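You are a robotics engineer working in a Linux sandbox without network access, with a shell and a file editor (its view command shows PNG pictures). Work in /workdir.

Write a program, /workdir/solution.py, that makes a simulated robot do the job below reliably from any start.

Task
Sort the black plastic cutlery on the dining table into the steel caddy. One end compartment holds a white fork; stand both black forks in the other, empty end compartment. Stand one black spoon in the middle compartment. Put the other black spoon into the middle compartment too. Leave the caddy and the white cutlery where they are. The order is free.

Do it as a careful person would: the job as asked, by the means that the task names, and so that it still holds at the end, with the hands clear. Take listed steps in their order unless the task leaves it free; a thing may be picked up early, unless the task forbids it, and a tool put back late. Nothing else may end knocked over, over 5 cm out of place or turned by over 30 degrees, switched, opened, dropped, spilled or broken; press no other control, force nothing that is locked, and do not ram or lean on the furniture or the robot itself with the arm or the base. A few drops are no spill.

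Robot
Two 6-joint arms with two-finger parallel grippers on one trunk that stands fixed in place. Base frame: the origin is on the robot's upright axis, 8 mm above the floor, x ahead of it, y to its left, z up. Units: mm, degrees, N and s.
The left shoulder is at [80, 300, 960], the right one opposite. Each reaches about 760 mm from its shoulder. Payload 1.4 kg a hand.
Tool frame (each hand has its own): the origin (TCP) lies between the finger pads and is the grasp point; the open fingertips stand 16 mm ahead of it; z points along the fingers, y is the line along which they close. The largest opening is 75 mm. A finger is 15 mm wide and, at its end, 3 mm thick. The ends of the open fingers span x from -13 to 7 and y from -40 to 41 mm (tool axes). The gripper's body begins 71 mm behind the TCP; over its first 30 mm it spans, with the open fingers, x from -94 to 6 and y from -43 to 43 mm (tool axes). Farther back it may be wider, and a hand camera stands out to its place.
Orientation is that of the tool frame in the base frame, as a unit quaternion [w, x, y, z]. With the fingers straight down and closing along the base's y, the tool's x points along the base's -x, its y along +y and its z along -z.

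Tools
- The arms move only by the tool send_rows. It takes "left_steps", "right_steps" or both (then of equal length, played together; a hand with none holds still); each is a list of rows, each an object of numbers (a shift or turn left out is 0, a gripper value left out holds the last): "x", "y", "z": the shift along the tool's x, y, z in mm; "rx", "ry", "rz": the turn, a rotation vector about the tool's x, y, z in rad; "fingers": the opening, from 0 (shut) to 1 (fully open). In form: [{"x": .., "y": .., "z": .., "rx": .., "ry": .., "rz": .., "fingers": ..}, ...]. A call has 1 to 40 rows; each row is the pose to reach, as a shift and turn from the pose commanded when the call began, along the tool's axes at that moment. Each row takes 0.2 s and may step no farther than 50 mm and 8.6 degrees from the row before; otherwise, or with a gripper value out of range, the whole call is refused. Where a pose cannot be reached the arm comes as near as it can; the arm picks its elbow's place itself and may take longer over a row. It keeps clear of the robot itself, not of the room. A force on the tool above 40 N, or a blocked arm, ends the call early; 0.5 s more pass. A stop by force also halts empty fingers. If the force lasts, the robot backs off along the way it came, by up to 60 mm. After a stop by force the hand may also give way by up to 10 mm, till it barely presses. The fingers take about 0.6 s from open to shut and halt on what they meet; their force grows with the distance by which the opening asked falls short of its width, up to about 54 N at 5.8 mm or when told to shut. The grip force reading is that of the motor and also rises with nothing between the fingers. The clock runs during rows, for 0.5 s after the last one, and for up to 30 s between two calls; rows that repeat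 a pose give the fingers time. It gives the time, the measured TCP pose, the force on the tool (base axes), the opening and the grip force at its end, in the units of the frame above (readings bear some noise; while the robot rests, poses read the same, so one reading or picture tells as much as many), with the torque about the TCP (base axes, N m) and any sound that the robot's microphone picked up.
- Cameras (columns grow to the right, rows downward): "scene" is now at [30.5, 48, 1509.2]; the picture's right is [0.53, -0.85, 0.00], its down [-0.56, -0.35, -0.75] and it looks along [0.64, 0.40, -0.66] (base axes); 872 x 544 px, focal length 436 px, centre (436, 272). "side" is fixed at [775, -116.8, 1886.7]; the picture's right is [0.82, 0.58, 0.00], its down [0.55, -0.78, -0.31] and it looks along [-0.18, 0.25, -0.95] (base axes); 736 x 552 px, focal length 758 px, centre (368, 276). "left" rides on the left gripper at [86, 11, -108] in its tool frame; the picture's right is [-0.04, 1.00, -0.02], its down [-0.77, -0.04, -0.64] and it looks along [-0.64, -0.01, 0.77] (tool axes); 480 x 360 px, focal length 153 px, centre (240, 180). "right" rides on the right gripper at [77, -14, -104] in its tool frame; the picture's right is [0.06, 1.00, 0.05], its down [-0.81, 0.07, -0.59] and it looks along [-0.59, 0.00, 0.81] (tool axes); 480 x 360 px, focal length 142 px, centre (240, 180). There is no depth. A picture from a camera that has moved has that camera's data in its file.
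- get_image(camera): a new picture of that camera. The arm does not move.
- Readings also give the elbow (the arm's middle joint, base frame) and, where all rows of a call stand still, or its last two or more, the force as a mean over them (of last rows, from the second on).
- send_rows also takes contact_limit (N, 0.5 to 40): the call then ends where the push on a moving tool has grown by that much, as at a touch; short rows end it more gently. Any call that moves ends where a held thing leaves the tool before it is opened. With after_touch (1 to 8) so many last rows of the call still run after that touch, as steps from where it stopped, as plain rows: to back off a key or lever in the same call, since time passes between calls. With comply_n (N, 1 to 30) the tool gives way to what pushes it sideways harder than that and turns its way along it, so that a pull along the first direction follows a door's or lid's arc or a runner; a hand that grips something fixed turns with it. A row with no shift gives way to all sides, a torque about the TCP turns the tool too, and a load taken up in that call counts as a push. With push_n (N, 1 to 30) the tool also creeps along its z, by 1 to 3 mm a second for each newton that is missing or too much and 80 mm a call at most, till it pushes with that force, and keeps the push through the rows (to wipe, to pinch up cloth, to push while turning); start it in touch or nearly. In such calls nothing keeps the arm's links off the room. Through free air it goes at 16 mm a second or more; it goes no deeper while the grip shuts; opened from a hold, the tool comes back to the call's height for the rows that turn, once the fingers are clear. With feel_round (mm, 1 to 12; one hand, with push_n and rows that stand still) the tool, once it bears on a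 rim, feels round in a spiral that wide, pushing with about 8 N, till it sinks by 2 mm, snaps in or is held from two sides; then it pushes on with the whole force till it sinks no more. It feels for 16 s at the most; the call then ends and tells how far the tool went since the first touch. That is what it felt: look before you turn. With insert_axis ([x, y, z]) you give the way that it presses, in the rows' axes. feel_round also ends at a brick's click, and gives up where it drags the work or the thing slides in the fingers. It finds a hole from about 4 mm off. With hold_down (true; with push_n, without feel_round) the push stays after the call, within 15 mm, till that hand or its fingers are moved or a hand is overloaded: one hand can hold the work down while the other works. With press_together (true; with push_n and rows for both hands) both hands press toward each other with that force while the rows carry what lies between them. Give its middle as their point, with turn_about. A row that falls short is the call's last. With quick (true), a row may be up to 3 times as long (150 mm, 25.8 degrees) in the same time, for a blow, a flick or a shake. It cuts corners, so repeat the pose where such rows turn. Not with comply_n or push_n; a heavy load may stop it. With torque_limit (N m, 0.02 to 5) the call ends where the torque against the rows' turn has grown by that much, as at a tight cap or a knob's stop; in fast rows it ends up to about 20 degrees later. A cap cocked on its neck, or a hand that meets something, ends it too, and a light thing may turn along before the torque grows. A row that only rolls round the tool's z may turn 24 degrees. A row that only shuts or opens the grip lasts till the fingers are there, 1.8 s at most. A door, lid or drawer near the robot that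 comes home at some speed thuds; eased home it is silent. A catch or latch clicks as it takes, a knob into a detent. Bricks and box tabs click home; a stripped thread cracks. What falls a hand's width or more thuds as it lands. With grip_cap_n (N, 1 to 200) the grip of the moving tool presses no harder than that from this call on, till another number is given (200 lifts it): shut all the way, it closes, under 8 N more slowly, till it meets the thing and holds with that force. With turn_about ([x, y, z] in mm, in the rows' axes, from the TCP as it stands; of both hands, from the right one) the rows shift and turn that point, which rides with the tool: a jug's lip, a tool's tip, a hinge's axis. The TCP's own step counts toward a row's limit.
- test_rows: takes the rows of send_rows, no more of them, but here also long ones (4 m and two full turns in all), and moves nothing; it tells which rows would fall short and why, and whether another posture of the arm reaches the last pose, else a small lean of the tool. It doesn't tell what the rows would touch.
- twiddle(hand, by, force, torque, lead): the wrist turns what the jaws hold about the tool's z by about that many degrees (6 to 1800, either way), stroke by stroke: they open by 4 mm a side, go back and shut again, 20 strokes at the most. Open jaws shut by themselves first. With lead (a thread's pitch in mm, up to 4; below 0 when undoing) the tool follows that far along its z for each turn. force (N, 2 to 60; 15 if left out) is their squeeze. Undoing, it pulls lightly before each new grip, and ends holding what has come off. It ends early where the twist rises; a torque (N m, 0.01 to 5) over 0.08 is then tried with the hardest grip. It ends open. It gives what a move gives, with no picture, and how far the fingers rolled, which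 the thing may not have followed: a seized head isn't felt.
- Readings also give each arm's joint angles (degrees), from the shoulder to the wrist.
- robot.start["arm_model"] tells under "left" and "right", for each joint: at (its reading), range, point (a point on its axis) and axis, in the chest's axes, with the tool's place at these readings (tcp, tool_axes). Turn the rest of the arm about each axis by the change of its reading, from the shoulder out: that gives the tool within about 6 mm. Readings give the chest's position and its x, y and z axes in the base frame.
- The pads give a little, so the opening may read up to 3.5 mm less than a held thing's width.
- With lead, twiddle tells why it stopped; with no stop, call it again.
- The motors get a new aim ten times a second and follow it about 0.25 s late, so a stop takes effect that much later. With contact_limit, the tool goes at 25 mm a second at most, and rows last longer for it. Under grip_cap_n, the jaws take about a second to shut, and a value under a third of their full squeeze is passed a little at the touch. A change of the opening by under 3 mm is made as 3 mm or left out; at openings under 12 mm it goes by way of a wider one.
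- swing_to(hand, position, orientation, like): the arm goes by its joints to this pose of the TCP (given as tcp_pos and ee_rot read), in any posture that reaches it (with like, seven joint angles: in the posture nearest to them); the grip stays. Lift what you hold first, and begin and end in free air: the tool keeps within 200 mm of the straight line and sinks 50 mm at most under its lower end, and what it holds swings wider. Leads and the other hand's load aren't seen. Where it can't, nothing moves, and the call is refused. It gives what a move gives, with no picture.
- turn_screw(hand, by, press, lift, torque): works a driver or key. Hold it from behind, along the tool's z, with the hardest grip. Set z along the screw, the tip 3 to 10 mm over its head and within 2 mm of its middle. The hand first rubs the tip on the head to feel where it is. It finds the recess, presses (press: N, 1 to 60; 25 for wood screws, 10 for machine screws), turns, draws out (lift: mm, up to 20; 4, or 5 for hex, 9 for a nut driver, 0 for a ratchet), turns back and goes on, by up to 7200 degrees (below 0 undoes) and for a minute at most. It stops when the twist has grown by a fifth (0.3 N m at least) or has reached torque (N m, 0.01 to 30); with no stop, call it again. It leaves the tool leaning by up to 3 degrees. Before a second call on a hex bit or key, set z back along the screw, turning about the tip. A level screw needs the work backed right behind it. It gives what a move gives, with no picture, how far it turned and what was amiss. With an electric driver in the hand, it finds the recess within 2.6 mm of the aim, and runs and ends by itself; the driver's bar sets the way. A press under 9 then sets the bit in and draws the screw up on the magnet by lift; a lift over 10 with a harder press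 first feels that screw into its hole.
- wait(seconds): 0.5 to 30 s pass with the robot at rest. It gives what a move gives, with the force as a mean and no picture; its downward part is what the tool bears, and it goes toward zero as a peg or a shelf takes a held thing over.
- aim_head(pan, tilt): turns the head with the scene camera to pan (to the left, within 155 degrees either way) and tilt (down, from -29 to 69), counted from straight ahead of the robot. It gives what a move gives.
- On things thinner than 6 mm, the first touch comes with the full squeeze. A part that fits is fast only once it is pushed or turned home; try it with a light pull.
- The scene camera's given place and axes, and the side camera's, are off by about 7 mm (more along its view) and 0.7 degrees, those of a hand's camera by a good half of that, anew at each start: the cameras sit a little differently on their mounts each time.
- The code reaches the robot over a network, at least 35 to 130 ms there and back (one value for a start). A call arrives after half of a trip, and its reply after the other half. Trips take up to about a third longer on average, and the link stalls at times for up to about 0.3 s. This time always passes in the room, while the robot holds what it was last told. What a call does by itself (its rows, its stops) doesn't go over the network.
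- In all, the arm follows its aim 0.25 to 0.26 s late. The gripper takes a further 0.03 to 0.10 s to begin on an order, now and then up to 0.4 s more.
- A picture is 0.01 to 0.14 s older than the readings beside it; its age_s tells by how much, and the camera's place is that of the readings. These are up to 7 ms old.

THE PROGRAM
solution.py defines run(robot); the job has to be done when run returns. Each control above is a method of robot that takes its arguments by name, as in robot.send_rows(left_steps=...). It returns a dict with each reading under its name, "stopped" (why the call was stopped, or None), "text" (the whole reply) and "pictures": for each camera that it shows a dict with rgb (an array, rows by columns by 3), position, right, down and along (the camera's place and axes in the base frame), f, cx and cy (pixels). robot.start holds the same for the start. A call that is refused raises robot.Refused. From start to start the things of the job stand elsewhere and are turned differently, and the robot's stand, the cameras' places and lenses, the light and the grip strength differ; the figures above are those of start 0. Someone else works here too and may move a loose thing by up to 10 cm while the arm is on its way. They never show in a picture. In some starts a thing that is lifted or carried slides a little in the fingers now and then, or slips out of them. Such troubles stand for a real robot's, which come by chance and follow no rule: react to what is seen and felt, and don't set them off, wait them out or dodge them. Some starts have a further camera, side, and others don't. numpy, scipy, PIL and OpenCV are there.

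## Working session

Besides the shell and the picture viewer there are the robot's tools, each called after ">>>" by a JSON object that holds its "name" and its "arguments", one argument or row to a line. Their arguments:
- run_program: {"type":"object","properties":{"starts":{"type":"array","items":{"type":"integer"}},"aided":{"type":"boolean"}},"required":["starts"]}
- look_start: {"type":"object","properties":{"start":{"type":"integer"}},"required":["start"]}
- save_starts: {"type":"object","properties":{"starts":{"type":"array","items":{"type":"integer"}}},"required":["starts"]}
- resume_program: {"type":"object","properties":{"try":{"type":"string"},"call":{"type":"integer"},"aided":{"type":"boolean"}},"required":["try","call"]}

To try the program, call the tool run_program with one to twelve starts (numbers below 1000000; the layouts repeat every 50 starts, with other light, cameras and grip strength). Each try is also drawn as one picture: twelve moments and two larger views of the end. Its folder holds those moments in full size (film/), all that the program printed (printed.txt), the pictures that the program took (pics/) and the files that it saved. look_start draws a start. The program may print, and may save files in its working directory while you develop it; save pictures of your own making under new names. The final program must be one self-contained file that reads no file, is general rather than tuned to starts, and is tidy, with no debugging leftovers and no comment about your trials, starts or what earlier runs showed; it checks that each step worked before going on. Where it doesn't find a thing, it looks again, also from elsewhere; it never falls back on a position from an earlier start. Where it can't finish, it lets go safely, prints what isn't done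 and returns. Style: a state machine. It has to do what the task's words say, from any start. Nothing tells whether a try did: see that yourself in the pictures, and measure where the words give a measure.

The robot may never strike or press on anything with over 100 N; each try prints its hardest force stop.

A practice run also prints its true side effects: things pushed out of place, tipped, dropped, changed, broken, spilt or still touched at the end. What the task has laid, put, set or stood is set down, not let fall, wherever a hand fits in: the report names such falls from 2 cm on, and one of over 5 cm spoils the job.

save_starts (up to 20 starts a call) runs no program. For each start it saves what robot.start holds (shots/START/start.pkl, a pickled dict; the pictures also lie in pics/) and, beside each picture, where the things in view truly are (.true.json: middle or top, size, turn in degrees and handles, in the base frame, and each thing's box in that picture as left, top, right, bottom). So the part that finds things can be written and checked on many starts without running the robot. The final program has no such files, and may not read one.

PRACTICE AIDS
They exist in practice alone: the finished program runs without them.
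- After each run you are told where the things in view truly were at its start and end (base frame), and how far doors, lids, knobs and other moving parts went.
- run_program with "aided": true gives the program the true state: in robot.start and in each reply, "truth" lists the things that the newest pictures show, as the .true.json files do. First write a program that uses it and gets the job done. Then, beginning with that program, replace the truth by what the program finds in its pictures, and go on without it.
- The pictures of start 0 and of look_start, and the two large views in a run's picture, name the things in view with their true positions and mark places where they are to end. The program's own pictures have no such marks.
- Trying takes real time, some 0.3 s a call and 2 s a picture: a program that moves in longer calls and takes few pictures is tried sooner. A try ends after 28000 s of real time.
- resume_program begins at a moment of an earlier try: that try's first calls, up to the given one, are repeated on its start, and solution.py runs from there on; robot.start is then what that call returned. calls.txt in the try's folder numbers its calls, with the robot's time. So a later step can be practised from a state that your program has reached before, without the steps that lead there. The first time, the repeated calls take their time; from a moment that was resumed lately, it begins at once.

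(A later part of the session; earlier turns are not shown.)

```bash
cd /workdir; cat parts/80_sorter.py
```

```text
# ---------------------------------------------------------------- the state machine

class Sorter:
    """Each state does one step, checks it and returns the next state; a Setback leads to `recover`."""
    PARK = np.array([0.0, -22.0, 72.0, 0.0, 0.0, 0.0])  # hands up, out of the head camera's way
    AHEAD = np.array([-20.0, 45.0, 45.0, -25.0, 0.0, 0.0])  # out of its way when it looks to this arm's side
    MOST_GRASPS, MOST_SETBACKS = 24, 16

    def __init__(self, robot):
        self.robot, self.world = robot, World(robot)
        self.planner = Planner(self.world)
        self.head = np.array(robot.start["head pan, tilt"])
        self.calibrated = set()
        self.grip = self.spot = self.descent = None
        self.setbacks = []
        self.grasps = self.misses = self.unfound = 0

    @property
    def arm(self):
        return self.grip.arm

    @property
    def kind(self):
        return self.grip.piece.shape.kind

    def run(self):
        state = self.raise_arms
        while state:
            try:
                state = self.step(state)  # DEV
                continue  # DEV
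                state = state()
            except (Setback, self.robot.Refused, np.linalg.LinAlgError) as trouble:
                print(f"{state.__name__}: {trouble}")
                self.setbacks.append(str(trouble))
                state = self.recover if len(self.setbacks) < self.MOST_SETBACKS + 8 else self.report

    def raise_arms(self):
        for arm in self.world.arms.values():
            raised = arm.angles.copy()
            raised[1] = max(raised[1] - 25, self.PARK[1])
            arm.follow(np.vstack([np.linspace(arm.angles, raised, 10), np.linspace(raised, self.PARK, 30)]))
        return self.survey

    def survey(self):
        world = self.world
        world.lying, world.top = [], None
        for view in self.viewpoints():
            if world.top is None and not world.locate_caddy(view):
                continue
            top = world.locate_pieces(view)
            world.map_table(world.top or top)
            if world.missing() <= (self.unfound if world.lying else 0):
                break
        self.unfound = max(world.missing(), 0)
        return self.choose if world.lying else self.report

    def choose(self):
        """Pick the next move; the farther compartment is filled first, while the way to it is open."""
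        if self.grasps >= self.MOST_GRASPS or len(self.setbacks) >= self.MOST_SETBACKS:
            return self.report
        shapes = [shape for shape in SHAPES if any(piece.shape is shape for piece in self.world.lying)]
        shapes.sort(key=lambda shape: -norm((self.world.frame("caddy") @ shift(Caddy.MIDDLE[shape.kind]))[:2, 3]))
        for limit, shape in itertools.product((80.0, 300.0), shapes):
            cost, grip, self.spot = self.planner.choose(shape)
            if cost < limit:
                self.grip = grip
                self.cost = cost  # DEV
                return self.approach if self.arm in self.calibrated else self.calibrate
        return self.report

    def calibrate(self):
        """Learn the arm's errors and the table's height from two more views of the caddy."""
        for steepness in (70, 40):
            self.look_at_caddy(steepness)
        self.calibrated.add(self.arm)
        return self.choose

    def approach(self):
        """Go down over the piece in three stages, finding it anew at each."""
        world, arm, piece = self.world, self.arm, self.grip.piece
        planned = piece.shape
        self.grasps += 1
        self.planner.failed.append((planned, self.grip))  # until it has worked
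        for height in (110, 45):
            above = self.planner.lifted(arm, world.pose(piece) @ self.grip.pose, height)
            self.travel(arm, arm.angles_for(above), self.grip.width + Planner.SPARE + 0.2 * (height - 45))
            self.look_at_piece(FACE_UP if planned in FACE_UP else FACE_DOWN)
            if piece.shape is not planned or arm.slack(arm.angles_for(world.pose(piece) @ self.grip.pose)) < -1:
                return self.choose
        arm.settle(shift(z=Planner.HOVER) @ world.pose(piece) @ self.grip.pose, 3.0)
        self.look_at_piece([planned])
        return self.grasp if self.grip.width else self.rake

    def rake(self):
        arm, lies = self.arm, self.world.pose(self.grip.piece)
        arm.set_opening(0.0)
        self.touch_down(lies @ self.grip.pose, 20.0)
        arm.move(shift(*(self.spot - lies)[:2, 3], -6) @ arm.tool(), speed=40.0)
        return self.retire

    def grasp(self):
        world, arm, grip = self.world, self.arm, self.grip
        if self.touch_down(world.pose(grip.piece) @ grip.pose, 13.0):
            world.belief.measure(lambda: apply(arm.tool(), Gripper.tips(arm.opening))[:, 2].min() - world.table, 0, 1.2)
        world.take(grip)
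        self.misses = 0
        arm.pinch()
        return self.lift

    def lift(self):
        self.feel_piece()
        self.planner.failed.clear()
        self.withdraw(self.arm)
        self.check_held(self.world.look(self.arm.name))
        return self.carry if self.spot is None else self.lay_down

    def lay_down(self):
        world, arm = self.world, self.arm
        goal = shift(z=world.table - self.spot[2, 3]) @ self.spot @ self.grip.pose
        self.travel(arm, arm.angles_for(self.planner.lifted(arm, goal, 50)))
        self.feel_piece()
        arm.settle(shift(z=Planner.HOVER) @ goal, 4.0)
        self.touch_down(goal, 20.0)
        self.let_go()
        return self.retire

    def carry(self):
        self.check_held(self.look_at_caddy(45))
        self.plan_descent()
        self.travel(self.arm, self.arm.angles_for(self.descent[0]))
        return self.aim

    def aim(self):
        self.feel_piece()
        view = self.world.look("scene")
        if self.world.see(view, "caddy") == 0:
            raise Setback("the caddy is not where it was")
        self.world.see_held(self.world.look(self.arm.name))
        self.world.see(view, "held")
        self.plan_descent()
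        self.arm.move(self.descent[0])
        self.arm.settle(self.descent[1], 3.0)
        return self.lower

    def lower(self):
        arm, seat = self.arm, self.descent[-1]
        for goal in (*self.descent[2:], seat, seat):
            if arm.held_up() or arm.tool()[2, 3] < seat[2, 3] + 1.5:
                break
            arm.move(goal, speed=40.0)
            self.feel_piece()
        if arm.tool()[2, 3] > seat[2, 3] + 14:
            self.planner.blocked.append(self.world.in_caddy([self.grip.piece.shape.tip])[0, :2])
            raise Setback(f"the {self.kind} does not go down")
        return self.release

    def release(self):
        world, arm = self.world, self.arm
        along, heads = world.pose("held")[:3, 0], world.standing[self.kind]
        world.stand()
        self.planner.blocked.clear()
        self.let_go()
        arm.move(shift(*35 * along) @ arm.tool(), speed=40.0)
        arm.move(shift(z=15) @ arm.tool() @ shift(z=-30), speed=50.0)
        if not world.sees_head(world.look(arm.name), heads[-1]):
            heads.pop()
            raise Setback(f"the {self.kind} is not seen standing in the caddy")
        return self.retire

    def retire(self):
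        for arm in self.world.arms.values():
            if not self.parked(arm):
                self.withdraw(arm)
                self.travel(arm, self.PARK)
        return self.survey

    def recover(self):
        world = self.world
        if world.top is None:
            return self.raise_arms
        if world.held and (self.arm.opening < 1.5 or "left the tool" in self.setbacks[-1]):
            below = world.in_caddy(self.grip.piece.shape.spine[:7, :3]) * [1, 1, 0]
            if Caddy.room(below, Caddy.MIDDLE[self.kind]).min() > 0:  # it has slid into its compartment
                world.stand()
            self.let_go()
        if not world.held:
            return self.retire
        self.misses += 1
        if self.arm.tool()[2, 3] < world.table + 35 or self.misses > 5:
            self.let_go()
            return self.retire
        self.pull_out()
        if self.spot is None and self.misses < 3 and len(self.setbacks) < self.MOST_SETBACKS:
            return self.carry
        self.spot = self.planner.resting_place(self.grip)
        return self.lay_down

    def report(self):
        for kind, heads in self.world.standing.items():
            left = max(self.world.count(kind), 2) - len(heads)
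            if left:
                print(f"Not done: {left} black {kind}(s) not put into the caddy.")

    # -- steps that several states share

    def viewpoints(self):
        """Pictures of the table: from the head, past the nearer arm, in other directions and from the hands."""
        yield self.world.look("scene")
        arm = self.world.arms["left" if self.head[0] > 0 else "right"]
        arm.follow(np.linspace(arm.angles, self.AHEAD * [np.sign(arm.root[1]), 1, 1, 1, 1, 1], 30))
        yield self.world.look("scene")
        arm.follow(np.linspace(arm.angles, self.PARK, 30))
        for turn in ((20, 0), (-20, 0), (0, -12), (0, 12), (0, 0)):
            pan, tilt = np.clip(self.head + turn, (-150, -25), (150, 68)).tolist()
            self.robot.aim_head(pan=pan, tilt=tilt)
            self.world.belief.loosen(("scene", "mount"), [1, 1, 1, 0.2, 0.2, 0.2])
            yield self.world.look("scene")
        if self.world.top is None:
            return
        for arm, aside in itertools.product(self.world.arms.values(), (120, -120)):
            target = (self.world.pose("caddy") @ shift(y=aside))[:3, 3]
            self.travel(arm, self.planner.lookout(arm, target, 80))
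            view = self.world.look(arm.name)
            self.world.see(view, "caddy")
            yield view
        self.travel(arm, self.PARK)

    def parked(self, arm):
        return np.abs(arm.angles - self.PARK).max() < 8

    def travel(self, arm, angles, opening=None):
        """Swing one arm to these joint angles, with the other one out of the way."""
        if arm.slack(angles) < -2:
            raise Setback("that is out of reach")
        if not self.parked(arm.partner):
            arm.partner.follow(self.planner.route(arm.partner, self.PARK))
        arm.follow(self.planner.route(arm, angles), opening)

    def withdraw(self, arm):
        arm.trim = np.zeros(6)
        for height, speed in ((25, 50.0), (45, 80.0)):
            arm.move(self.planner.lifted(arm, arm.tool(), height), speed)

    def pull_out(self):
        """If the held piece is in the caddy, take it back up the way it came."""
        for goal in [] if self.descent is None else self.descent[::-1]:
            offset = goal[:3, 3] - self.arm.tool()[:3, 3]
            if offset[2] > 0 and norm(offset[:2]) < 40:
                self.arm.move(goal, speed=50.0)

    def touch_down(self, goal, window):
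        """Lower the tool until it stalls within the window above the goal; False if it meets nothing."""
        arm = self.arm
        wanted = height = arm.tool()[2, 3] - goal[2, 3]
        while height - wanted < 4 + arm.give(arm.angles):
            if height < -9:
                return False
            wanted = min(wanted - 3.5, height - 2.5)
            arm.move(shift(z=wanted) @ goal)
            height = arm.tool()[2, 3] - goal[2, 3]
        if height > window:
            raise Setback("something is in the way of the fingers")
        return True

    def let_go(self):
        self.arm.set_opening(max(self.arm.opening, self.grip.width) + Planner.RELEASE)
        self.world.held = self.descent = None
        self.arm.trim = np.zeros(6)

    def look_at_caddy(self, steepness):
        """A picture in which the hand's camera sees the caddy; tries other places if the first one fails."""
        world, arm = self.world, self.arm
        for angle in (steepness, 55, 80):
            self.travel(arm, self.planner.lookout(arm, (world.frame("caddy") @ shift(z=75))[:3, 3], angle))
            view = world.look(arm.name)
            if not world.held:
                world.see_fingers(view)
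            if world.locate_caddy(view):
                for piece in world.lying:
                    world.see(view, piece)
                return view
        raise Setback("the hand does not see the caddy")

    def look_at_piece(self, shapes):
        world, view = self.world, self.world.look(self.arm.name)
        world.see_fingers(view)
        for doubt in (1.0, 4.0):
            world.belief.loosen(self.grip.piece, [doubt, doubt, doubt / 2])
            world.belief.loosen((self.arm.name, "play"), np.multiply(Arm.PLAY, doubt - 1))
            if world.identify(view, self.grip.piece, shapes):
                return
        raise Setback("the piece is not where it was")

    def feel_piece(self):
        if self.arm.opening < 1.5 or (self.spot is None and self.arm.opening < 0.5 * self.grip.width):
            raise Setback(f"the fingers have no hold of the {self.kind}")

    def check_held(self, view):
        self.feel_piece()
        if self.spot is None and not self.world.see_held(view):
            raise Setback(f"the {self.kind} does not sit right in the fingers")

    def plan_descent(self):
        grip = np.linalg.inv(self.world.in_hand())
        cost, self.descent = self.planner.standing(self.arm, self.grip.piece.shape, grip, self.arm.opening)
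        self.cost = cost  # DEV
        if cost > 80:
            raise Setback("the caddy cannot be reached with this grip")


def run(robot):
    Sorter(robot).run()
```

```bash
cd /workdir; cat parts/60_world.py; cat parts/99_dev.py
```

```text
# ---------------------------------------------------------------- the world

@dataclass(eq=False)
class Piece:
    shape: Cutlery = None


@dataclass
class Grip:
    """A way to hold a piece; `pose` is the tool's in the piece's frame."""
    arm: Arm
    piece: Piece
    pose: np.ndarray
    width: float


class World:
    """What is known about the table and the things on it, and how pictures add to that."""
    PLATFORM = (-70, -405, 0), (155, 405, 893)

    def __init__(self, robot):
        self.robot, self.belief = robot, Belief()
        self.belief.reset("table", [765.0, 1.0], [45.0, 0.07])  # any dining table's height; the things' scale
        self.belief.reset(("scene", "mount"), 0.0, [5, 5, 8, 0.5, 0.5, 0.5])
        left, right = (Arm(robot, name, self.belief) for name in ("left", "right"))
        self.arms, left.partner, right.partner = {"left": left, "right": right}, right, left
        self.pieces, self.lying = [Piece() for _ in range(4)], []
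        self.standing = {"fork": [], "spoon": []}  # the two sides of each one's head, in the caddy's frame
        self.held = None
        self.top = self.inland = self.bare = self.clutter = None

    @property
    def table(self):
        return self.belief["table"][0]

    @property
    def scale(self):
        return self.belief["table"][1]

    def pose(self, thing):
        """The pose of "caddy", of "held" or of a lying piece."""
        if thing == "held":
            return self.held.arm.tool() @ self.in_hand()
        x, y, yaw = self.belief[thing]
        return shift(x, y, self.table) @ spin("z", yaw)

    def frame(self, thing):
        return self.pose(thing) @ enlarge(self.scale)

    def in_hand(self):
        """The held piece's pose in the tool frame."""
        return Gripper.PAD @ from_six(self.belief["held"]) @ np.linalg.inv(self.held.pose @ Gripper.PAD)

    def spine(self, piece):
        return place(self.pose(piece), piece.shape.spine * self.scale)

    def count(self, kind):
        """How many pieces of a kind are known, in the caddy and on the table."""
        return len(self.standing[kind]) + sum(piece.shape.kind == kind for piece in self.lying)

    def missing(self):
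        return len(self.pieces) - sum(self.count(kind) for kind in self.standing)

    def take(self, grip):
        if self.missing() < 0:  # then the last one of this kind has not stayed in the caddy
            del self.standing[grip.piece.shape.kind][-1:]
        self.lying.remove(grip.piece)
        self.held = grip
        self.belief.reset("held", 0.0, [3, 0.7, 2, 4, 3, 3])

    def in_caddy(self, points):
        """Points of the held piece in the caddy's frame."""
        return apply(between(self.frame("caddy"), self.frame("held")), points)

    def stand(self):
        """Note where the held piece stands in the caddy."""
        shape = self.held.piece.shape
        head = shape.side(shape.head + 8) * [[1, 0.8, 0], [1, -0.8, 0]] + [0, 0, shape.MID_HEIGHT]
        self.standing[shape.kind].append(self.in_caddy(head)[:, :2])
        self.belief.loosen("caddy", [1.0, 1.0, 0.4])

    def clearance(self, balls, but=None):
        """The least gap between each set of balls and anything that stands on or by the table."""
        points, scale = balls[..., :3], self.scale
        local = apply(np.linalg.inv(self.frame("caddy")), points)
        flat = local[..., :2]
        prisms = [(scale * Caddy.sideways(flat), Caddy.HEIGHT),
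                  (scale * box_distance(flat, (Caddy.CELL - 15, -55), (Caddy.CELL + 15, 55)), 168.0),
                  (self.top.lookup(self.clutter, points).clip(-3), 30.0)]
        prisms += [(scale * (segment_distance(flat, *head) - 8), Caddy.FLOOR + 1.95 * shape.end)
                   for shape in (FORK, SPOON) for head in self.standing[shape.kind]]
        for spine in (self.spine(piece) for piece in self.lying if piece != but):
            prisms += [(segment_distance(points[..., :2], a[:2], b[:2]) - a[3], 12.0)
                       for a, b in (spine[[0, -1]], spine[[-3, -4]])]
        gaps = [prism_distance(sideways, scale * (local[..., 2] - height)) for sideways, height in prisms]
        platform, caddy, *loose = (np.array([box_distance(points, *self.PLATFORM), *gaps]) - balls[..., 3]).min(-1)
        return np.min([platform, caddy, *np.maximum(loose, np.divide(loose, 3))], 0)  # loose things are drawn too big

    def camera(self, view):
        arm = self.arms.get(view.name)
        return (arm.tool() @ arm.camera if arm else view.given) @ from_six(self.belief[view.name, "mount"])

    def look(self, camera):
        view = View(camera, self.robot.get_image(camera=camera)["pictures"][camera])
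        view.pose = self.camera(view)
        return view

    def arm_parts(self, view):
        return [part for arm in self.arms.values() for part in arm.parts()[:-1 if arm.name == view.name else None]]

    def hidden(self, view, but=None):
        """Where in a picture the arms, the held piece and the caddy are in the way."""
        parts = self.arm_parts(view)
        if self.held and but != "held":
            parts.append(place(self.pose("held"), self.held.piece.shape.spine * self.scale))
        if but != "caddy":
            parts.append(place(self.frame("caddy"), Caddy.part()))
        for head in itertools.chain(*self.standing.values()):
            parts.append(place(self.frame("caddy"), np.array([(*side, z, 5) for side in head for z in (128, 160)])))
        return view.mask(parts)

    def fit(self, view, frame, outline, hidden, least=0.55):
        """How well the picture shows the outline near where it is expected; None if that is out of sight."""
        points = apply(frame(), outline.points)
        outline = outline[(sample(view.project(points)[None], hidden, 1.0)[0] == 0) & (view.depth(points) > 25)]
        if len(outline.points) < max(16, 0.25 * len(points)):
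            return None

        def pixels():
            return view.project(apply(frame(), outline.points), self.camera(view))

        found = self.belief.fit(Edges(view, outline, frame()), pixels, least)
        view.pose = self.camera(view)
        return found

    def see(self, view, thing):
        if thing == "caddy":
            outline = Caddy.outline(between(self.frame(thing), view.pose)[:3, 3])
        else:
            outline = (self.held.piece if thing == "held" else thing).shape.outline
        least = {"held": 0.55, "caddy": 0.5}.get(thing, 0.42)  # a shadow on the table may hide one side
        return self.fit(view, lambda: self.frame(thing), outline, self.hidden(view, but=thing), least)

    def see_fingers(self, view):
        arm = self.arms[view.name]
        return self.fit(view, arm.tool, Gripper.outline(arm.opening), view.mask([]))

    def see_held(self, view):
        """Follow the held piece, which may have slid a little or much in the fingers."""
        for slide in ([1.5, 0.2, 1, 1, 2, 1], [6, 0.5, 4, 5, 12, 4]):
            self.belief.loosen("held", slide)
            if self.see(view, "held"):
                return True
        return False

    def sees_head(self, view, sides):
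        """Whether something black stands out of the caddy near these two sides of a head."""
        across = sides.mean(0) + np.outer(np.arange(-30, 31, 2), unit(sides[0] - sides[1]))
        points = apply(self.frame("caddy"), [[(x, y, Caddy.HEIGHT + z) for z in (9, 13, 17)] for x, y in across])
        return sample(view.project(points), view.gray, 255.0).max(1).min() < 0.33 * np.percentile(view.gray, 90)

    def rewind(self, view, saved):
        self.belief.restore(saved)
        view.pose = self.camera(view)

    def identify(self, view, piece, shapes):
        """Give a piece on the table the shape that fits best; returns how well it does."""
        before, trials = self.belief.save(), []
        for piece.shape in shapes:
            self.rewind(view, before)
            share = self.see(view, piece) or 0.0
            others = self.count(piece.shape.kind) - (piece in self.lying)
            expected = 0.05 * (others < 2) + 0.06 * (piece.shape in FACE_UP)
            trials.append((share + expected, share, piece.shape, self.belief.save()))
        _, share, piece.shape, after = max(trials, key=lambda trial: trial[0])
        self.rewind(view, after)
        return share

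    def locate_caddy(self, view):
        """Find the caddy where it was, or pushed aside, or else anywhere."""
        if "caddy" not in self.belief.blocks:
            return self.discover_caddy(view)
        before = self.belief.save()
        share = self.see(view, "caddy")
        if share is None:
            return False
        if share < 0.8:
            in_place = self.belief.save()
            self.rewind(view, before)
            self.belief.loosen("caddy", [20, 20, 6])
            if (self.see(view, "caddy") or 0.0) > max(share + 0.12, 0.65):
                return True
            self.rewind(view, in_place)
        return share > 0 or self.discover_caddy(view)

    def discover_caddy(self, view):
        before, known = self.belief.save(), "caddy" in self.belief.blocks
        hidden = view.mask(self.arm_parts(view))
        found = find_caddy(view, self.table, hidden)
        if found is None:
            return False
        turned = known and abs(wrap(found[2] - self.belief["caddy"][2])) > 90
        self.anchor(view, "caddy", np.add(found, [0, 0, 180 * turned]), Caddy.HEIGHT)
        share = self.see(view, "caddy") or 0.0
        rim = view.project(apply(self.frame("caddy"), [Caddy.ring(Caddy.HEIGHT)]))
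        if share < 0.6 or (not known and sample(rim, hidden, 1.0).any()):  # both ends have to be seen
            self.rewind(view, before)
            return False
        if not known and not self.white_end_ahead(view):
            self.belief.add("caddy", [0, 0, 180])
        return True

    def white_end_ahead(self, view):
        """Whether the brightest thing in the caddy's black opening is in the end that its x points to."""
        x, y = combinations(np.arange(36, 82, 1.5), np.arange(-38, 39, 1.5))
        opening = np.c_[x, y, 0 * x + Caddy.HEIGHT]
        opening = opening[Caddy.sideways(opening) < -6]
        pixels = view.project(apply(self.frame("caddy"), [opening, opening * [-1, 1, 1]]))
        ahead, behind = np.percentile(sample(pixels, view.gray, 0.0), 98, axis=1)
        self.ends = ahead, behind  # DEV
        return ahead > behind

    def anchor(self, view, thing, found, height):
        """Enter a thing found at x, y and yaw, tied to the ray on which its point at this height appears."""
        self.belief.reset(thing, found, [100, 100, 4])

        def pixel():
            return view.project(apply(self.frame(thing), [[0, 0, height]]), self.camera(view))[0]

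        for axis, value in enumerate(pixel()):
            self.belief.measure(lambda: pixel()[axis], value, 3.0)

    def locate_pieces(self, view):
        """Add the black pieces that the picture shows on the table to the known ones."""
        top = TopView(view, self.belief["caddy"], self.table + Cutlery.MID_HEIGHT, self.hidden(view))
        self.scores = []  # DEV
        for found, score in find_pieces(top, self.scale):
            piece = next((piece for piece in self.pieces if piece not in self.lying), None)
            known = any(norm(self.belief[other][:2] - found[:2]) < 15 for other in self.lying)
            if not piece or known or min(norm(arm.root[:2] - found[:2]) for arm in self.arms.values()) > 880:
                continue
            before = self.belief.save()
            self.anchor(view, piece, found, Cutlery.MID_HEIGHT)
            share = self.identify(view, piece, SHAPES)
            if score + share > 1.65:
                self.lying.append(piece)
            else:
                self.belief.restore(before)
            self.scores.append((SHAPES.index(piece.shape), round(float(score), 2), round(float(share), 2)))  # DEV
        return top

    def map_table(self, top):
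        known = np.zeros(top.seen.shape, bool)
        for ball in (ball for piece in self.lying for ball in self.spine(piece)):
            known |= norm(top.points[..., :2] - ball[:2]) < ball[3] + 22
        self.top, (self.inland, self.bare, self.clutter) = top, top.free_space(known)




# ================================================================ development only
import os, pickle, time
np.set_printoptions(precision=1, suppress=True, linewidth=220)
_log = open("log.txt", "w"); os.makedirs("fit", exist_ok=True)
_S = dict(n=0, truth=None, t=0, img=None, view=None)
import builtins
def dprint(*a): builtins.print(*a, file=_log, flush=True)
def print(*a): dprint("!!", *a)
def _step(self, state):
    _S["sorter"] = self; t0 = time.process_time()
    dprint(f"== {state.__name__} t={_S['t']}")
    nxt = state(); w = self.world
    if state.__name__ == "survey" and w.top is not None:
        dprint("  table", round(w.table, 1), round(w.scale, 3), "caddy", w.belief["caddy"], [(SHAPES.index(p.shape), w.belief[p].round()) for p in w.lying],
               w.scores)
        C = np.linalg.inv(w.pose("caddy"))
        dprint("  IN", [(t["name"][8], apply(C, [t["centre"]])[0].round(), t["tilt"], round(t["foot_top_z"][1] - t["foot_top_z"][0] - t["size"][0])) for t in _S["truth"] or [] if "plastic" in t["name"] and t["centre"][2] > w.table + 35])
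        g = (np.clip(w.top.gray / np.percentile(w.top.gray, 99), 0, 1) * 255).astype(np.uint8); im = np.dstack([g] * 3)
        im[w.bare > 25, 0] //= 2; im[w.clutter < 0, 1] //= 3; im[~w.top.seen] //= 2
        cv2.imwrite(f"fit/{_S['n']:03d}_top.jpg", im[::-1])
    if state.__name__ == "choose" and self.grip:
        g = self.grip; pad = g.pose @ Gripper.PAD
        dprint(f"  cost {self.cost:.1f}", g.arm.name, g.piece.shape.kind + "v" * (g.piece.shape in FACE_DOWN), w.belief[g.piece], "pad", pad[:3, 3], "z", 100 * pad[:3, 2], "x", round(pad[0, 0]),
               "spot", None if self.spot is None else (self.spot[:2, 3], round(bearing(self.spot[:, 0]))), "q", g.arm.angles_for(w.pose(g.piece) @ g.pose),
               f"cpu {time.process_time() - t0:.1f}")
    if state.__name__ in ("carry", "aim") and self.descent is not None:
        dprint(f"  cost {self.cost:.1f} seat", 100 * between(w.pose("caddy"), self.descent[-1] @ w.in_hand())[:2, 0], "head", round(bearing(between(w.pose("caddy"), self.descent[-1])[:, 2])), "q", self.arm.angles_for(self.descent[0]), self.arm.angles_for(self.descent[-1]))
    return nxt
Sorter.step = _step
_send = Arm.send
def send(self, poses, opening=None, **kw):
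    try: _send(self, poses, opening, **kw)
    finally:
        w = _S["sorter"].world; lag = to_six(self.reading @ np.linalg.inv(self.command)); x = ""
        if w.held and "caddy" in w.belief.blocks:
            x = "tip", apply(between(w.pose("caddy"), w.frame("held")), [w.held.piece.shape.tip])[0]
        if "goal" in _S: g = _S.pop("goal"); x = *x, "off", self.tool()[:3, 3] - g[:3, 3], round(steps_apart(self.tool(), g, 1e9, 1), 1)
        dprint(f"    {_S['calls']} {self.name[0]} n{len(poses)} tool", self.tool()[:3, 3] - [0, 0, w.table], "lag", self.reading[:3, 3] - self.command[:3, 3],
               round(float(norm(lag[3:])), 1), "w", self.opening, *x, _S.pop("sound", ""))
Arm.send = send
_move = Arm.move
def move(self, goal, speed=100.0):
    _S["goal"] = goal; _move(self, goal, speed)
Arm.move = move
_look = World.look
def look(self, camera):
    v = _look(self, camera); _S["n"] = v.n = _S["calls"]; v.truth = _S["truth"]
    pickle.dump(dict(pic=_S["pic"], truth=v.truth, mean=self.belief.mean, cov=self.belief.covariance, blocks={(f"Piece({self.pieces.index(k)})" if k in self.pieces else str(k)): b for k, b in self.belief.blocks.items()},
                     pose=v.pose, standing=self.standing, read=_S.get("read")), open(f"fit/{v.n:03d}_{camera}.pkl", "wb"))
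    g = np.clip(v.rgb / np.percentile(v.rgb, 98), 0, 1) ** .7
    v.img = cv2.resize((g[..., ::-1] * 255).astype(np.uint8), None, fx=2, fy=2, interpolation=cv2.INTER_CUBIC)
    cv2.imwrite(f"fit/{v.n:03d}_{camera}.jpg", v.img)
    return v
World.look = look
def _note(self, view, label, r, extra=()):
    if r is None: return dprint(f"      {view.n} {view.name} {label}: out of sight")
    n, share, sur, off, st, px = self.belief.last
    for p, o, s in zip(px, off, st):
        if np.all(np.abs(p) < 5000):
            cv2.circle(view.img, tuple(int(x) for x in np.round(2 * p + .5)), 1, ((0, 255, 0) if r else (255, 200, 0)) if s > .1 and abs(o) < 1.4 else (0, 0, 255), -1)
    cv2.imwrite(f"fit/{view.n:03d}_{view.name}.jpg", view.img)
    dprint(f"      {view.n} {view.name} {label}: {'ok' if r else 'FAIL'} n{n} {share:.2f} sur {sur:.0f}", *extra)
_see = World.see
def see(self, view, thing):
    r = _see(self, view, thing); x = [self.belief[thing]]
    if thing != "held": x += [f"z {self.table:.1f} s {self.scale:.3f}"]
    if view.truth:
        P = self.frame(thing); c = apply(P, [[0, 0, 61 if thing == "caddy" else 6]])[0]
        T = [t for t in view.truth if "centre" in t and (thing != "caddy" or "caddy" in t["name"])]
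        t = min(T, key=lambda t: norm(c - t["centre"]), default=None)
        if t: x += ["ERR", c - t["centre"], round(wrap(bearing(P[:, 0]) - t["yaw"]), 1), round(np.degrees(np.arccos(P[2, 2] / self.scale * .9999999)) - t["tilt"], 1)]
    _note(self, view, thing if isinstance(thing, str) else thing.shape.kind + "v" * (thing.shape in FACE_DOWN) + str(self.pieces.index(thing)), r, x)
    return r
World.see = see
_seef = World.see_fingers
def see_fingers(self, view):
    r = _seef(self, view); _note(self, view, "fingers", r, [self.belief[view.name, "mount"]]); return r
World.see_fingers = see_fingers
_lpieces = World.locate_pieces
def locate_pieces(self, view):
    for k, v in globals().pop('PRESET', {}).items(): self.standing[k] = [np.array(h) for h in v]
    return _lpieces(self, view)
World.locate_pieces = locate_pieces
class _Robot:
    def __init__(self, r): self.r = r; self.start = r.start; self.Refused = r.Refused; _S["calls"] = 0
    def __getattr__(self, name):
        def call(**kw):
            _S["calls"] += 1; rep = getattr(self.r, name)(**kw)
            _S["t"] = rep.get("time_s", _S["t"]); _S["truth"] = rep.get("truth")
            if name == "get_image": _S["pic"] = {k: v for k, v in rep["pictures"][kw["camera"]].items() if k != "rgb"}
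            else: _S["read"] = {k: v for k, v in rep.items() if k not in ("pictures", "truth")}
            odd = {k: v for k, v in rep.items() if (k not in self.start and "allow" not in k and "mean" not in k) or (k == "stopped" and v)}
            if odd and name == "send_rows": _S["sound"] = odd
            return rep
        return call
def run(robot):
    for h in ("left", "right"):
        if h not in robot.start["pictures"]: robot.start["pictures"][h] = robot.get_image(camera=h)["pictures"][h]
    for k, v in globals().get("EXTRA", {}).items(): robot.start.setdefault(k, v)
    pickle.dump({k: v for k, v in robot.start.items()}, open("start.pkl", "wb"))
    s = Sorter(_Robot(robot))
    try: s.run()
    finally: dprint("END cpu", round(time.process_time()), "grasps", s.grasps, "setbacks", len(s.setbacks))
```

```bash
cd /workdir; cat parts/30_vision.py parts/40_belief.py; cat sub.py sm.sh lg.sh build.sh; wc -l mock.py
```

```text
# ---------------------------------------------------------------- pictures

def sample(pixels, image, outside=np.nan):
    pixels = pixels.astype(np.float32)
    return cv2.remap(image, pixels[..., 0], pixels[..., 1], cv2.INTER_LINEAR,
                     borderMode=cv2.BORDER_CONSTANT, borderValue=(outside,) * 3)


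class View:
    """One picture; `given` is the camera's pose as it was read, `pose` the best estimate."""

    def __init__(self, name, picture):
        self.name, self.rgb, self.f = name, picture["rgb"].astype(np.float32), picture["f"]
        self.centre = np.array([picture["cx"], picture["cy"]]) - 0.5
        self.gray = cv2.GaussianBlur(self.rgb.mean(2), (0, 0), 0.7)
        u, _, vt = np.linalg.svd(np.c_[picture["right"], picture["down"], picture["along"]])
        self.given = shift(*picture["position"])
        self.given[:3, :3] = u @ vt
        self.pose = self.given

    def depth(self, points):
        return (points - self.pose[:3, 3]) @ self.pose[:3, 2]

    def project(self, points, pose=None):
        pose = self.pose if pose is None else pose
        local = (points - pose[:3, 3]) @ pose[:3, :3]
        return self.centre + self.f * local[..., :2] / np.maximum(local[..., 2:], 5.0)

    def on_plane(self, pixels, z):
        rays = np.c_[(pixels - self.centre) / self.f, np.ones(len(pixels))] @ self.pose[:3, :3].T
        return self.pose[:3, 3] + rays * (z - self.pose[2, 3]) / np.minimum(rays[:, 2:], -0.05)

    def mask(self, parts, margin=3):
        """1 where the convex parts (rows of x, y, z and radius) appear, else 0."""
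        mask = np.zeros(self.gray.shape, np.float32)
        angle = np.radians(np.arange(0, 360, 45))
        for part in parts:
            part = part[self.depth(part[:, :3]) > 20]
            if len(part):
                radius = margin + self.f * part[:, 3] / self.depth(part[:, :3])
                rims = self.project(part[:, :3])[:, None] + radius[:, None, None] * np.c_[np.cos(angle), np.sin(angle)]
                cv2.fillConvexPoly(mask, cv2.convexHull(np.round(rims).astype(np.int32).reshape(-1, 2)), 1.0)
        return mask


class Edges:
    """Looks for the points of an outline in a picture, each along its normal."""

    def __init__(self, view, outline, pose):
        pixels, along, out = (view.project(apply(pose, outline.points + step))
                              for step in (0, outline.along, outline.out))
        normals = unit(along - pixels)[:, ::-1] * [1, -1]
        self.normals = normals * np.sign(np.sum(normals * (out - pixels), -1))[:, None]
        self.gray, self.black = view.gray / float(np.percentile(view.gray, 90) + 1.0), outline.black

    def tone(self, pixels, step):
        return np.maximum(sample(pixels + step * self.normals, self.gray), self.black)

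    def light(self, pixels, step):
        return np.log(self.tone(pixels, step) + np.maximum(0.155 - self.black, 0))

    def contrast(self, pixels):
        """How much lighter it is just outside these border points than just inside."""
        return np.nan_to_num(self.light(pixels, 2.0) - self.light(pixels, -1.5))

    def nearest(self, pixels, reach):
        """Offset and strength of the edge near each point; a black one counts more than a shadow's."""
        steps = np.arange(-reach - 2, reach + 2.1, 0.5)
        profiles = (measure(pixels, steps[:, None, None]) for measure in (self.light, self.tone))
        ratio, rise = (np.nan_to_num(profile[3:] - profile[:-3]).T for profile in profiles)
        steps, rows = (steps[3:] + steps[:-3]) / 2, np.arange(len(pixels))
        chosen = np.argmax(ratio * np.exp(-0.5 * (steps / reach) ** 2), 1)
        best = np.argmax(rise * (np.abs(steps - steps[chosen, None] - 0.25) < 1), 1).clip(1, len(steps) - 2)
        before, peak, after = (rise[rows, best + k] for k in (-1, 0, 1))
        fine = np.clip(0.5 * (before - after) / np.minimum(before - 2 * peak + after, -1e-8), -0.5, 0.5)
        return steps[best] + 0.5 * fine, ratio[rows, chosen]


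class TopView:
    """A picture redrawn as the table seen from above."""
    STEP, SIZE = 2.0, 600

    def __init__(self, view, middle, z, hidden):
        self.eye, self.corner = view.pose[:3, 3], np.asarray(middle[:2]) - self.STEP * self.SIZE / 2
        x, y = np.meshgrid(*(self.corner[k] + self.STEP * np.arange(self.SIZE) for k in (0, 1)))
        self.points = np.stack([x, y, np.full_like(x, z)], -1)
        pixels = view.project(self.points)
        steep = unit(self.eye - self.points)[..., 2] > 0.4
        self.seen = (sample(pixels, hidden, 1.0) < 0.5) & steep & (view.depth(self.points) > 20)
        self.gray = sample(pixels, view.rgb, 0.0).mean(2)
        nearest = ndimage.distance_transform_edt(~self.seen, return_distances=False, return_indices=True)
        ground = cv2.medianBlur(np.round(self.gray[tuple(nearest)]).astype(np.uint8), 45).astype(np.float32)
        self.dark = self.seen * (ground - self.gray) / (ground + 5.0)
        around = ground[self.seen & (norm(self.points[..., :2] - middle[:2]) < 300)]
        self.lightness = ground / (np.percentile(around, 75) + 1.0 if around.size else np.inf)

    def lookup(self, image, points):
        cells = (points[..., :2] - self.corner) / self.STEP
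        return ndimage.map_coordinates(image, [cells[..., 1], cells[..., 0]], order=1, mode="nearest")

    def distance(self, region):
        """Signed distance to a region."""
        return self.STEP * (ndimage.distance_transform_edt(~region) - ndimage.distance_transform_edt(region))

    def free_space(self, known):
        """Distances to the table's edge, to the border of its bare part and to clutter other than known things."""
        smooth = ndimage.gaussian_gradient_magnitude(np.log(self.gray + 10.0), 1.5) < 0.03
        labels, _ = ndimage.label(ndimage.binary_opening(self.seen & (smooth | known) & (self.lightness > 0.6),
                                                         iterations=5))
        bare = labels == 1 + np.argmax(np.bincount(labels.ravel(), minlength=2)[1:])
        table = np.zeros(bare.shape, np.uint8)
        if bare.any():
            cv2.fillConvexPoly(table, cv2.convexHull(cv2.findNonZero(bare.astype(np.uint8))), 1)
        clutter = ndimage.binary_erosion(table, iterations=8) & self.seen & ~smooth & ~known & (self.dark < 0.15)
        clutter = ndimage.binary_closing(clutter, iterations=4)
        return -self.distance(table > 0), -self.distance(bare), self.distance(clutter)


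def find_caddy(view, table, hidden):
    """The black-topped box in the picture as (x, y, yaw), or None."""
    best, best_score = None, 0.3
    for level in np.percentile(view.gray, 90) * np.array([0.1, 0.14, 0.2, 0.27, 0.35, 0.45]):
        black = ((view.gray < level) & (hidden == 0)).astype(np.uint8)
        black = cv2.morphologyEx(black, cv2.MORPH_OPEN, cv2.getStructuringElement(cv2.MORPH_ELLIPSE, (7, 7)))
        black = cv2.morphologyEx(black, cv2.MORPH_CLOSE, np.ones((5, 5), np.uint8))
        for blob in cv2.findContours(black, cv2.RETR_LIST, cv2.CHAIN_APPROX_SIMPLE)[0]:
            scale = 1.0
            for _ in range(3):
                flat = view.on_plane(blob[:, 0], table + scale * (Caddy.HEIGHT - 2))[:, :2].astype(np.float32)
                middle, sides, yaw = cv2.minAreaRect(flat)
                scale = np.clip(sum(sides) / (2 * Caddy.HALF.sum()), 0.7, 1.4)
            if not (0.7 < scale < 1.4 and 1.5 * min(sides) < max(sides) < 2.8 * min(sides)):
                continue
            yaw += 90.0 * (sides[0] < sides[1])
            pose = shift(*middle, table) @ spin("z", yaw)
            rim = Outline.of_ring(Caddy.ring(Caddy.HEIGHT - 2))
            rings = scale * np.array([rim.points - 10 * rim.out, rim.points + 9 * rim.out])
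            inner, outer = sample(view.project(apply(pose, rings)), view.gray)
            fill = cv2.contourArea(flat) / (sides[0] * sides[1])
            score = fill * np.nan_to_num((outer - inner) / (outer + 15.0)).mean()
            if score > best_score:
                best, best_score = (*middle, yaw), score
    return best


def find_bars(top, scale):
    """Poses of thin dark bars on the light table, the clearest first."""
    dark = np.clip(top.dark, 0, 0.5) * (top.lightness > 0.4)
    grid = np.stack(np.meshgrid(*[np.arange(-40, 41) * top.STEP / scale] * 2), -1)
    yaws = np.arange(0, 180, 5.0)
    scores = []
    for yaw in yaws:
        x, y = np.abs(np.moveaxis(grid @ spin("z", yaw)[:2, :2], -1, 0))
        bar, beside = (x < 70) & (y < 5), (x < 70) & (y > 11) & (y < 18)
        scores.append(cv2.filter2D(dark, -1, (bar / bar.sum() - beside / beside.sum()).astype(np.float32)))
    scores = np.array(scores)
    peaks = np.argwhere((scores > 0.12) & (scores == ndimage.maximum_filter(scores, (5, 15, 15), mode="wrap")))
    peaks = sorted(peaks, key=lambda peak: -scores[tuple(peak)])[:30]
    return [shift(*top.points[row, column]) @ spin("z", yaws[k]) for k, row, column in peaks]


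def match_bar(top, bar, scale):
    """The shape and pose near a bar that look most like what lies there, as (score, shape, pose)."""
    window = np.stack(np.meshgrid(np.arange(-136, 137, 2.0), np.arange(-32, 33, 1.0), 0.0), -1)[:, :, 0]
    trials = []
    for facing in bar @ spin("z", np.array([0, 180])):
        eye = between(facing, shift(*top.eye))[:3, 3] / scale
        patterns = [cv2.GaussianBlur(shape.silhouette(window[10:-10, 22:-22], eye), (0, 0), 0.8, sigmaY=1.6)
                    for shape in SHAPES]
        for pose in facing @ spin("z", np.arange(-8, 9, 2)):
            crop = np.maximum(top.lookup(top.dark, apply(pose, window * scale)), 0)
            for shape, pattern in zip(SHAPES, patterns):
                likeness = cv2.matchTemplate(crop, pattern.astype(np.float32), cv2.TM_CCOEFF_NORMED)
                _, score, _, (column, row) = cv2.minMaxLoc(likeness)
                trials.append((score, shape, pose @ shift(2 * (column - 22) * scale, (row - 10) * scale)))
    return max(trials, key=lambda trial: trial[0])


def find_pieces(top, scale):
    """Where black pieces may lie, each as (x, y, yaw) with a score for shape and darkness, the clearest first."""
    matches = [match_bar(top, bar, scale) for bar in find_bars(top, scale)]
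    pieces, spines = [], []
    for likeness, shape, pose in sorted(matches, key=lambda match: -match[0]):
        spine = apply(pose, shape.spine[:, :3] * [scale, scale, 0])
        score = likeness + 0.3 * np.median(top.lookup(top.dark, spine))
        repeated = any(np.mean(segment_distance(spine, other[0], other[-1]) < 9) > 0.4 for other in spines)
        if score > 0.8 and not repeated:
            spines.append(spine)
            pieces.append(((*pose[:2, 3], bearing(pose[:, 0])), score))
    return pieces


# ---------------------------------------------------------------- estimation

class Belief:
    """One Gaussian estimate of everything that is uncertain, kept in named blocks.

    A model is a function without arguments that predicts a measurement from the belief.
    """

    def __init__(self):
        self.mean, self.covariance, self.blocks = np.zeros(0), np.zeros((0, 0)), {}
        self.random = np.random.default_rng(0)

    def __getitem__(self, name):
        return self.mean[self.blocks[name]]

    def reset(self, name, mean, spread):
        if name not in self.blocks:
            self.blocks[name] = len(self.mean) + np.arange(len(spread))
            self.mean, self.covariance = (np.pad(a, (0, len(spread))) for a in (self.mean, self.covariance))
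        block = self.blocks[name]
        self.mean[block] = mean
        self.covariance[block] = self.covariance[:, block] = 0.0
        self.loosen(name, spread)

    def save(self):
        return self.mean.copy(), self.covariance.copy(), self.blocks.copy()

    def restore(self, saved):
        self.mean, self.covariance, self.blocks = (part.copy() for part in saved)

    def add(self, name, step):
        self.mean[self.blocks[name]] += step

    def loosen(self, name, spread):
        self.covariance[self.blocks[name], self.blocks[name]] += np.square(spread)

    def fade(self, name, share, spread):
        """Keep only a share of what is known about a block whose mean is zero in the long run."""
        block = self.blocks[name]
        self.mean[block] *= share
        self.covariance[block] *= share
        self.covariance[:, block] *= share
        self.loosen(name, np.sqrt(1 - share ** 2) * np.asarray(spread))

    def predict(self, model, mean):
        kept, self.mean = self.mean, mean
        value, self.mean = model(), kept
        return value

    def slopes(self, model, mean):
        value = self.predict(model, mean)
        return np.stack([(self.predict(model, mean + step) - value) / 1e-4 for step in 1e-4 * np.eye(len(mean))], -1)

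    def weigh(self, prior, slopes, error, noise):
        """The mean and covariance after a measurement, and how surprising it is."""
        weight = np.linalg.inv(slopes @ prior @ slopes.T + noise)
        gain = prior @ slopes.T @ weight
        step, rest = gain @ error, np.eye(len(self.mean)) - gain @ slopes
        return self.mean + step, rest @ prior @ rest.T + gain @ noise @ gain.T, step @ slopes.T @ weight @ error

    def measure(self, model, value, spread):
        """Take in one number, unless it contradicts the belief."""
        mean, covariance, surprise = self.weigh(self.covariance, self.slopes(model, self.mean)[None],
                                                [value - model()], np.array([[spread ** 2]]))
        if surprise < 16:
            self.mean, self.covariance = mean, covariance

    def search(self, prior, edges, pixels, slopes):
        """The plausible mean that gives an outline the best contrast."""
        values, vectors = np.linalg.eigh(prior)
        root = vectors * np.sqrt(np.maximum(values, 0))
        ways = root @ np.linalg.svd(slopes.reshape(-1, len(root)) @ root, full_matrices=False)[2][:6].T
        best = np.zeros((1, 6))
        for count, spread in ((8000, 1.4), (3000, 0.4), (2000, 0.15), (1000, 0.05)):
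            trials = np.vstack([best, self.random.choice(best, count) + self.random.normal(0, spread, (count, 6))])
            moved = pixels + np.moveaxis(slopes @ ways @ trials.T, -1, 0)
            score = 80 * edges.contrast(moved).clip(-0.1, 0.7).mean(1) - 0.5 * np.sum(trials ** 2, 1)
            best = trials[np.argsort(-score)[:25]]
        return self.mean + ways @ best[0]

    def match(self, prior, edges, model):
        """The share of an outline that lies on edges of the picture, with the mean and covariance that follow."""
        normals = edges.normals
        mean = self.search(prior, edges, model(), self.slopes(model, self.mean))
        slopes = np.einsum("ni,nid->nd", normals, self.slopes(model, mean))
        shared = 0.3 ** 2 * normals @ normals.T + 0.4 ** 2  # errors that all edges of a picture have in common
        for reach in (4, 3, 2, 2):
            offsets, strengths = edges.nearest(self.predict(model, mean), reach)
            trust = np.clip(strengths / 0.2, 1e-3, 1) ** 2 / (1 + (offsets / (0.4 * reach)) ** 2) ** 2
            mean, covariance, surprise = self.weigh(prior, slopes, offsets + slopes @ (mean - self.mean),
                                                    shared + np.diag(0.8 ** 2 / trust))
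        share = np.mean((strengths > 0.1) * np.exp(-0.5 * offsets ** 2))
        self.last = (len(normals), share, surprise, offsets, strengths, self.predict(model, mean))  # DEV
        return share * (surprise < 30), mean, covariance

    def fit(self, edges, model, least):
        """Take in an outline, whose pixels the model gives; returns the share of it that was found, or 0."""
        share, mean, covariance = self.match(self.covariance, edges, model)
        if share < 0.7:  # perhaps the belief is too sure of what this picture can tell
            first = self.last  # DEV
            bolder = self.match(4 * self.covariance - 3 * covariance, edges, model)
            self.last = (-self.last[0], *self.last[1:]) if bolder[0] > max(0.7, share + 0.15) else first  # DEV
            if bolder[0] > max(0.7, share + 0.15):
                share, mean, covariance = bolder
        if share < least:
            return 0.0
        self.mean, self.covariance = mean, covariance
        return share


def sub(f,a,b):
    s=open(f).read(); assert s.count(a)==1,(f,a,s.count(a)); open(f,'w').write(s.replace(a,b))
def subdef(f,name,new):
    """replace a method by name"""
    import re
    s=open(f).read(); m=list(re.finditer(r'^    def '+name+r'\(.*?(?=^\n    (?:def |@|# --)|^\n\n|\Z)',s,re.S|re.M)); assert len(m)==1,(f,name,len(m))
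    open(f,'w').write(s[:m[0].start()]+new.lstrip('\n')+s[m[0].end():])
G='parts/10_geometry.py'; H='parts/20_shapes.py'; V='parts/30_vision.py'; B='parts/40_belief.py'
A='parts/50_arm.py'; W='parts/60_world.py'; P='parts/70_planner.py'; S='parts/80_sorter.py'; D='parts/99_dev.py'
#!/bin/bash
# sm.sh NNN : summary of a batch
cd /workdir
for d in $(ls -d runs/$1_start* | sort -V); do n=$(basename $d); echo "--- $n $(bash lg.sh $n END)"; bash lg.sh $n '!!|sound' 200 | uniq -c | head -${2:-12}; bash lg.sh $n 'IN \[.+\]' 200 | tail -1; done
#!/bin/bash
# lg.sh NNN_startS pattern width : compact log lines
sed -E -e 's/  +/ /g' -e 's/\[ /[/g' -e 's/array//g' -e "s/[()']//g" -e 's/\. ?([] ])/\1/g' /workdir/runs/$1/log.txt | grep -E "${2:-.}" | cut -c1-${3:-170}
#!/bin/bash
# build.sh dev|final
cd /workdir
if [ "$1" = final ]; then cat parts/[1-8]*.py | grep -v '# DEV$' > solution.py; else cat parts/[1-9]*.py > solution.py; fi
python3 -m py_compile solution.py && wc -l solution.py
64 mock.py
```

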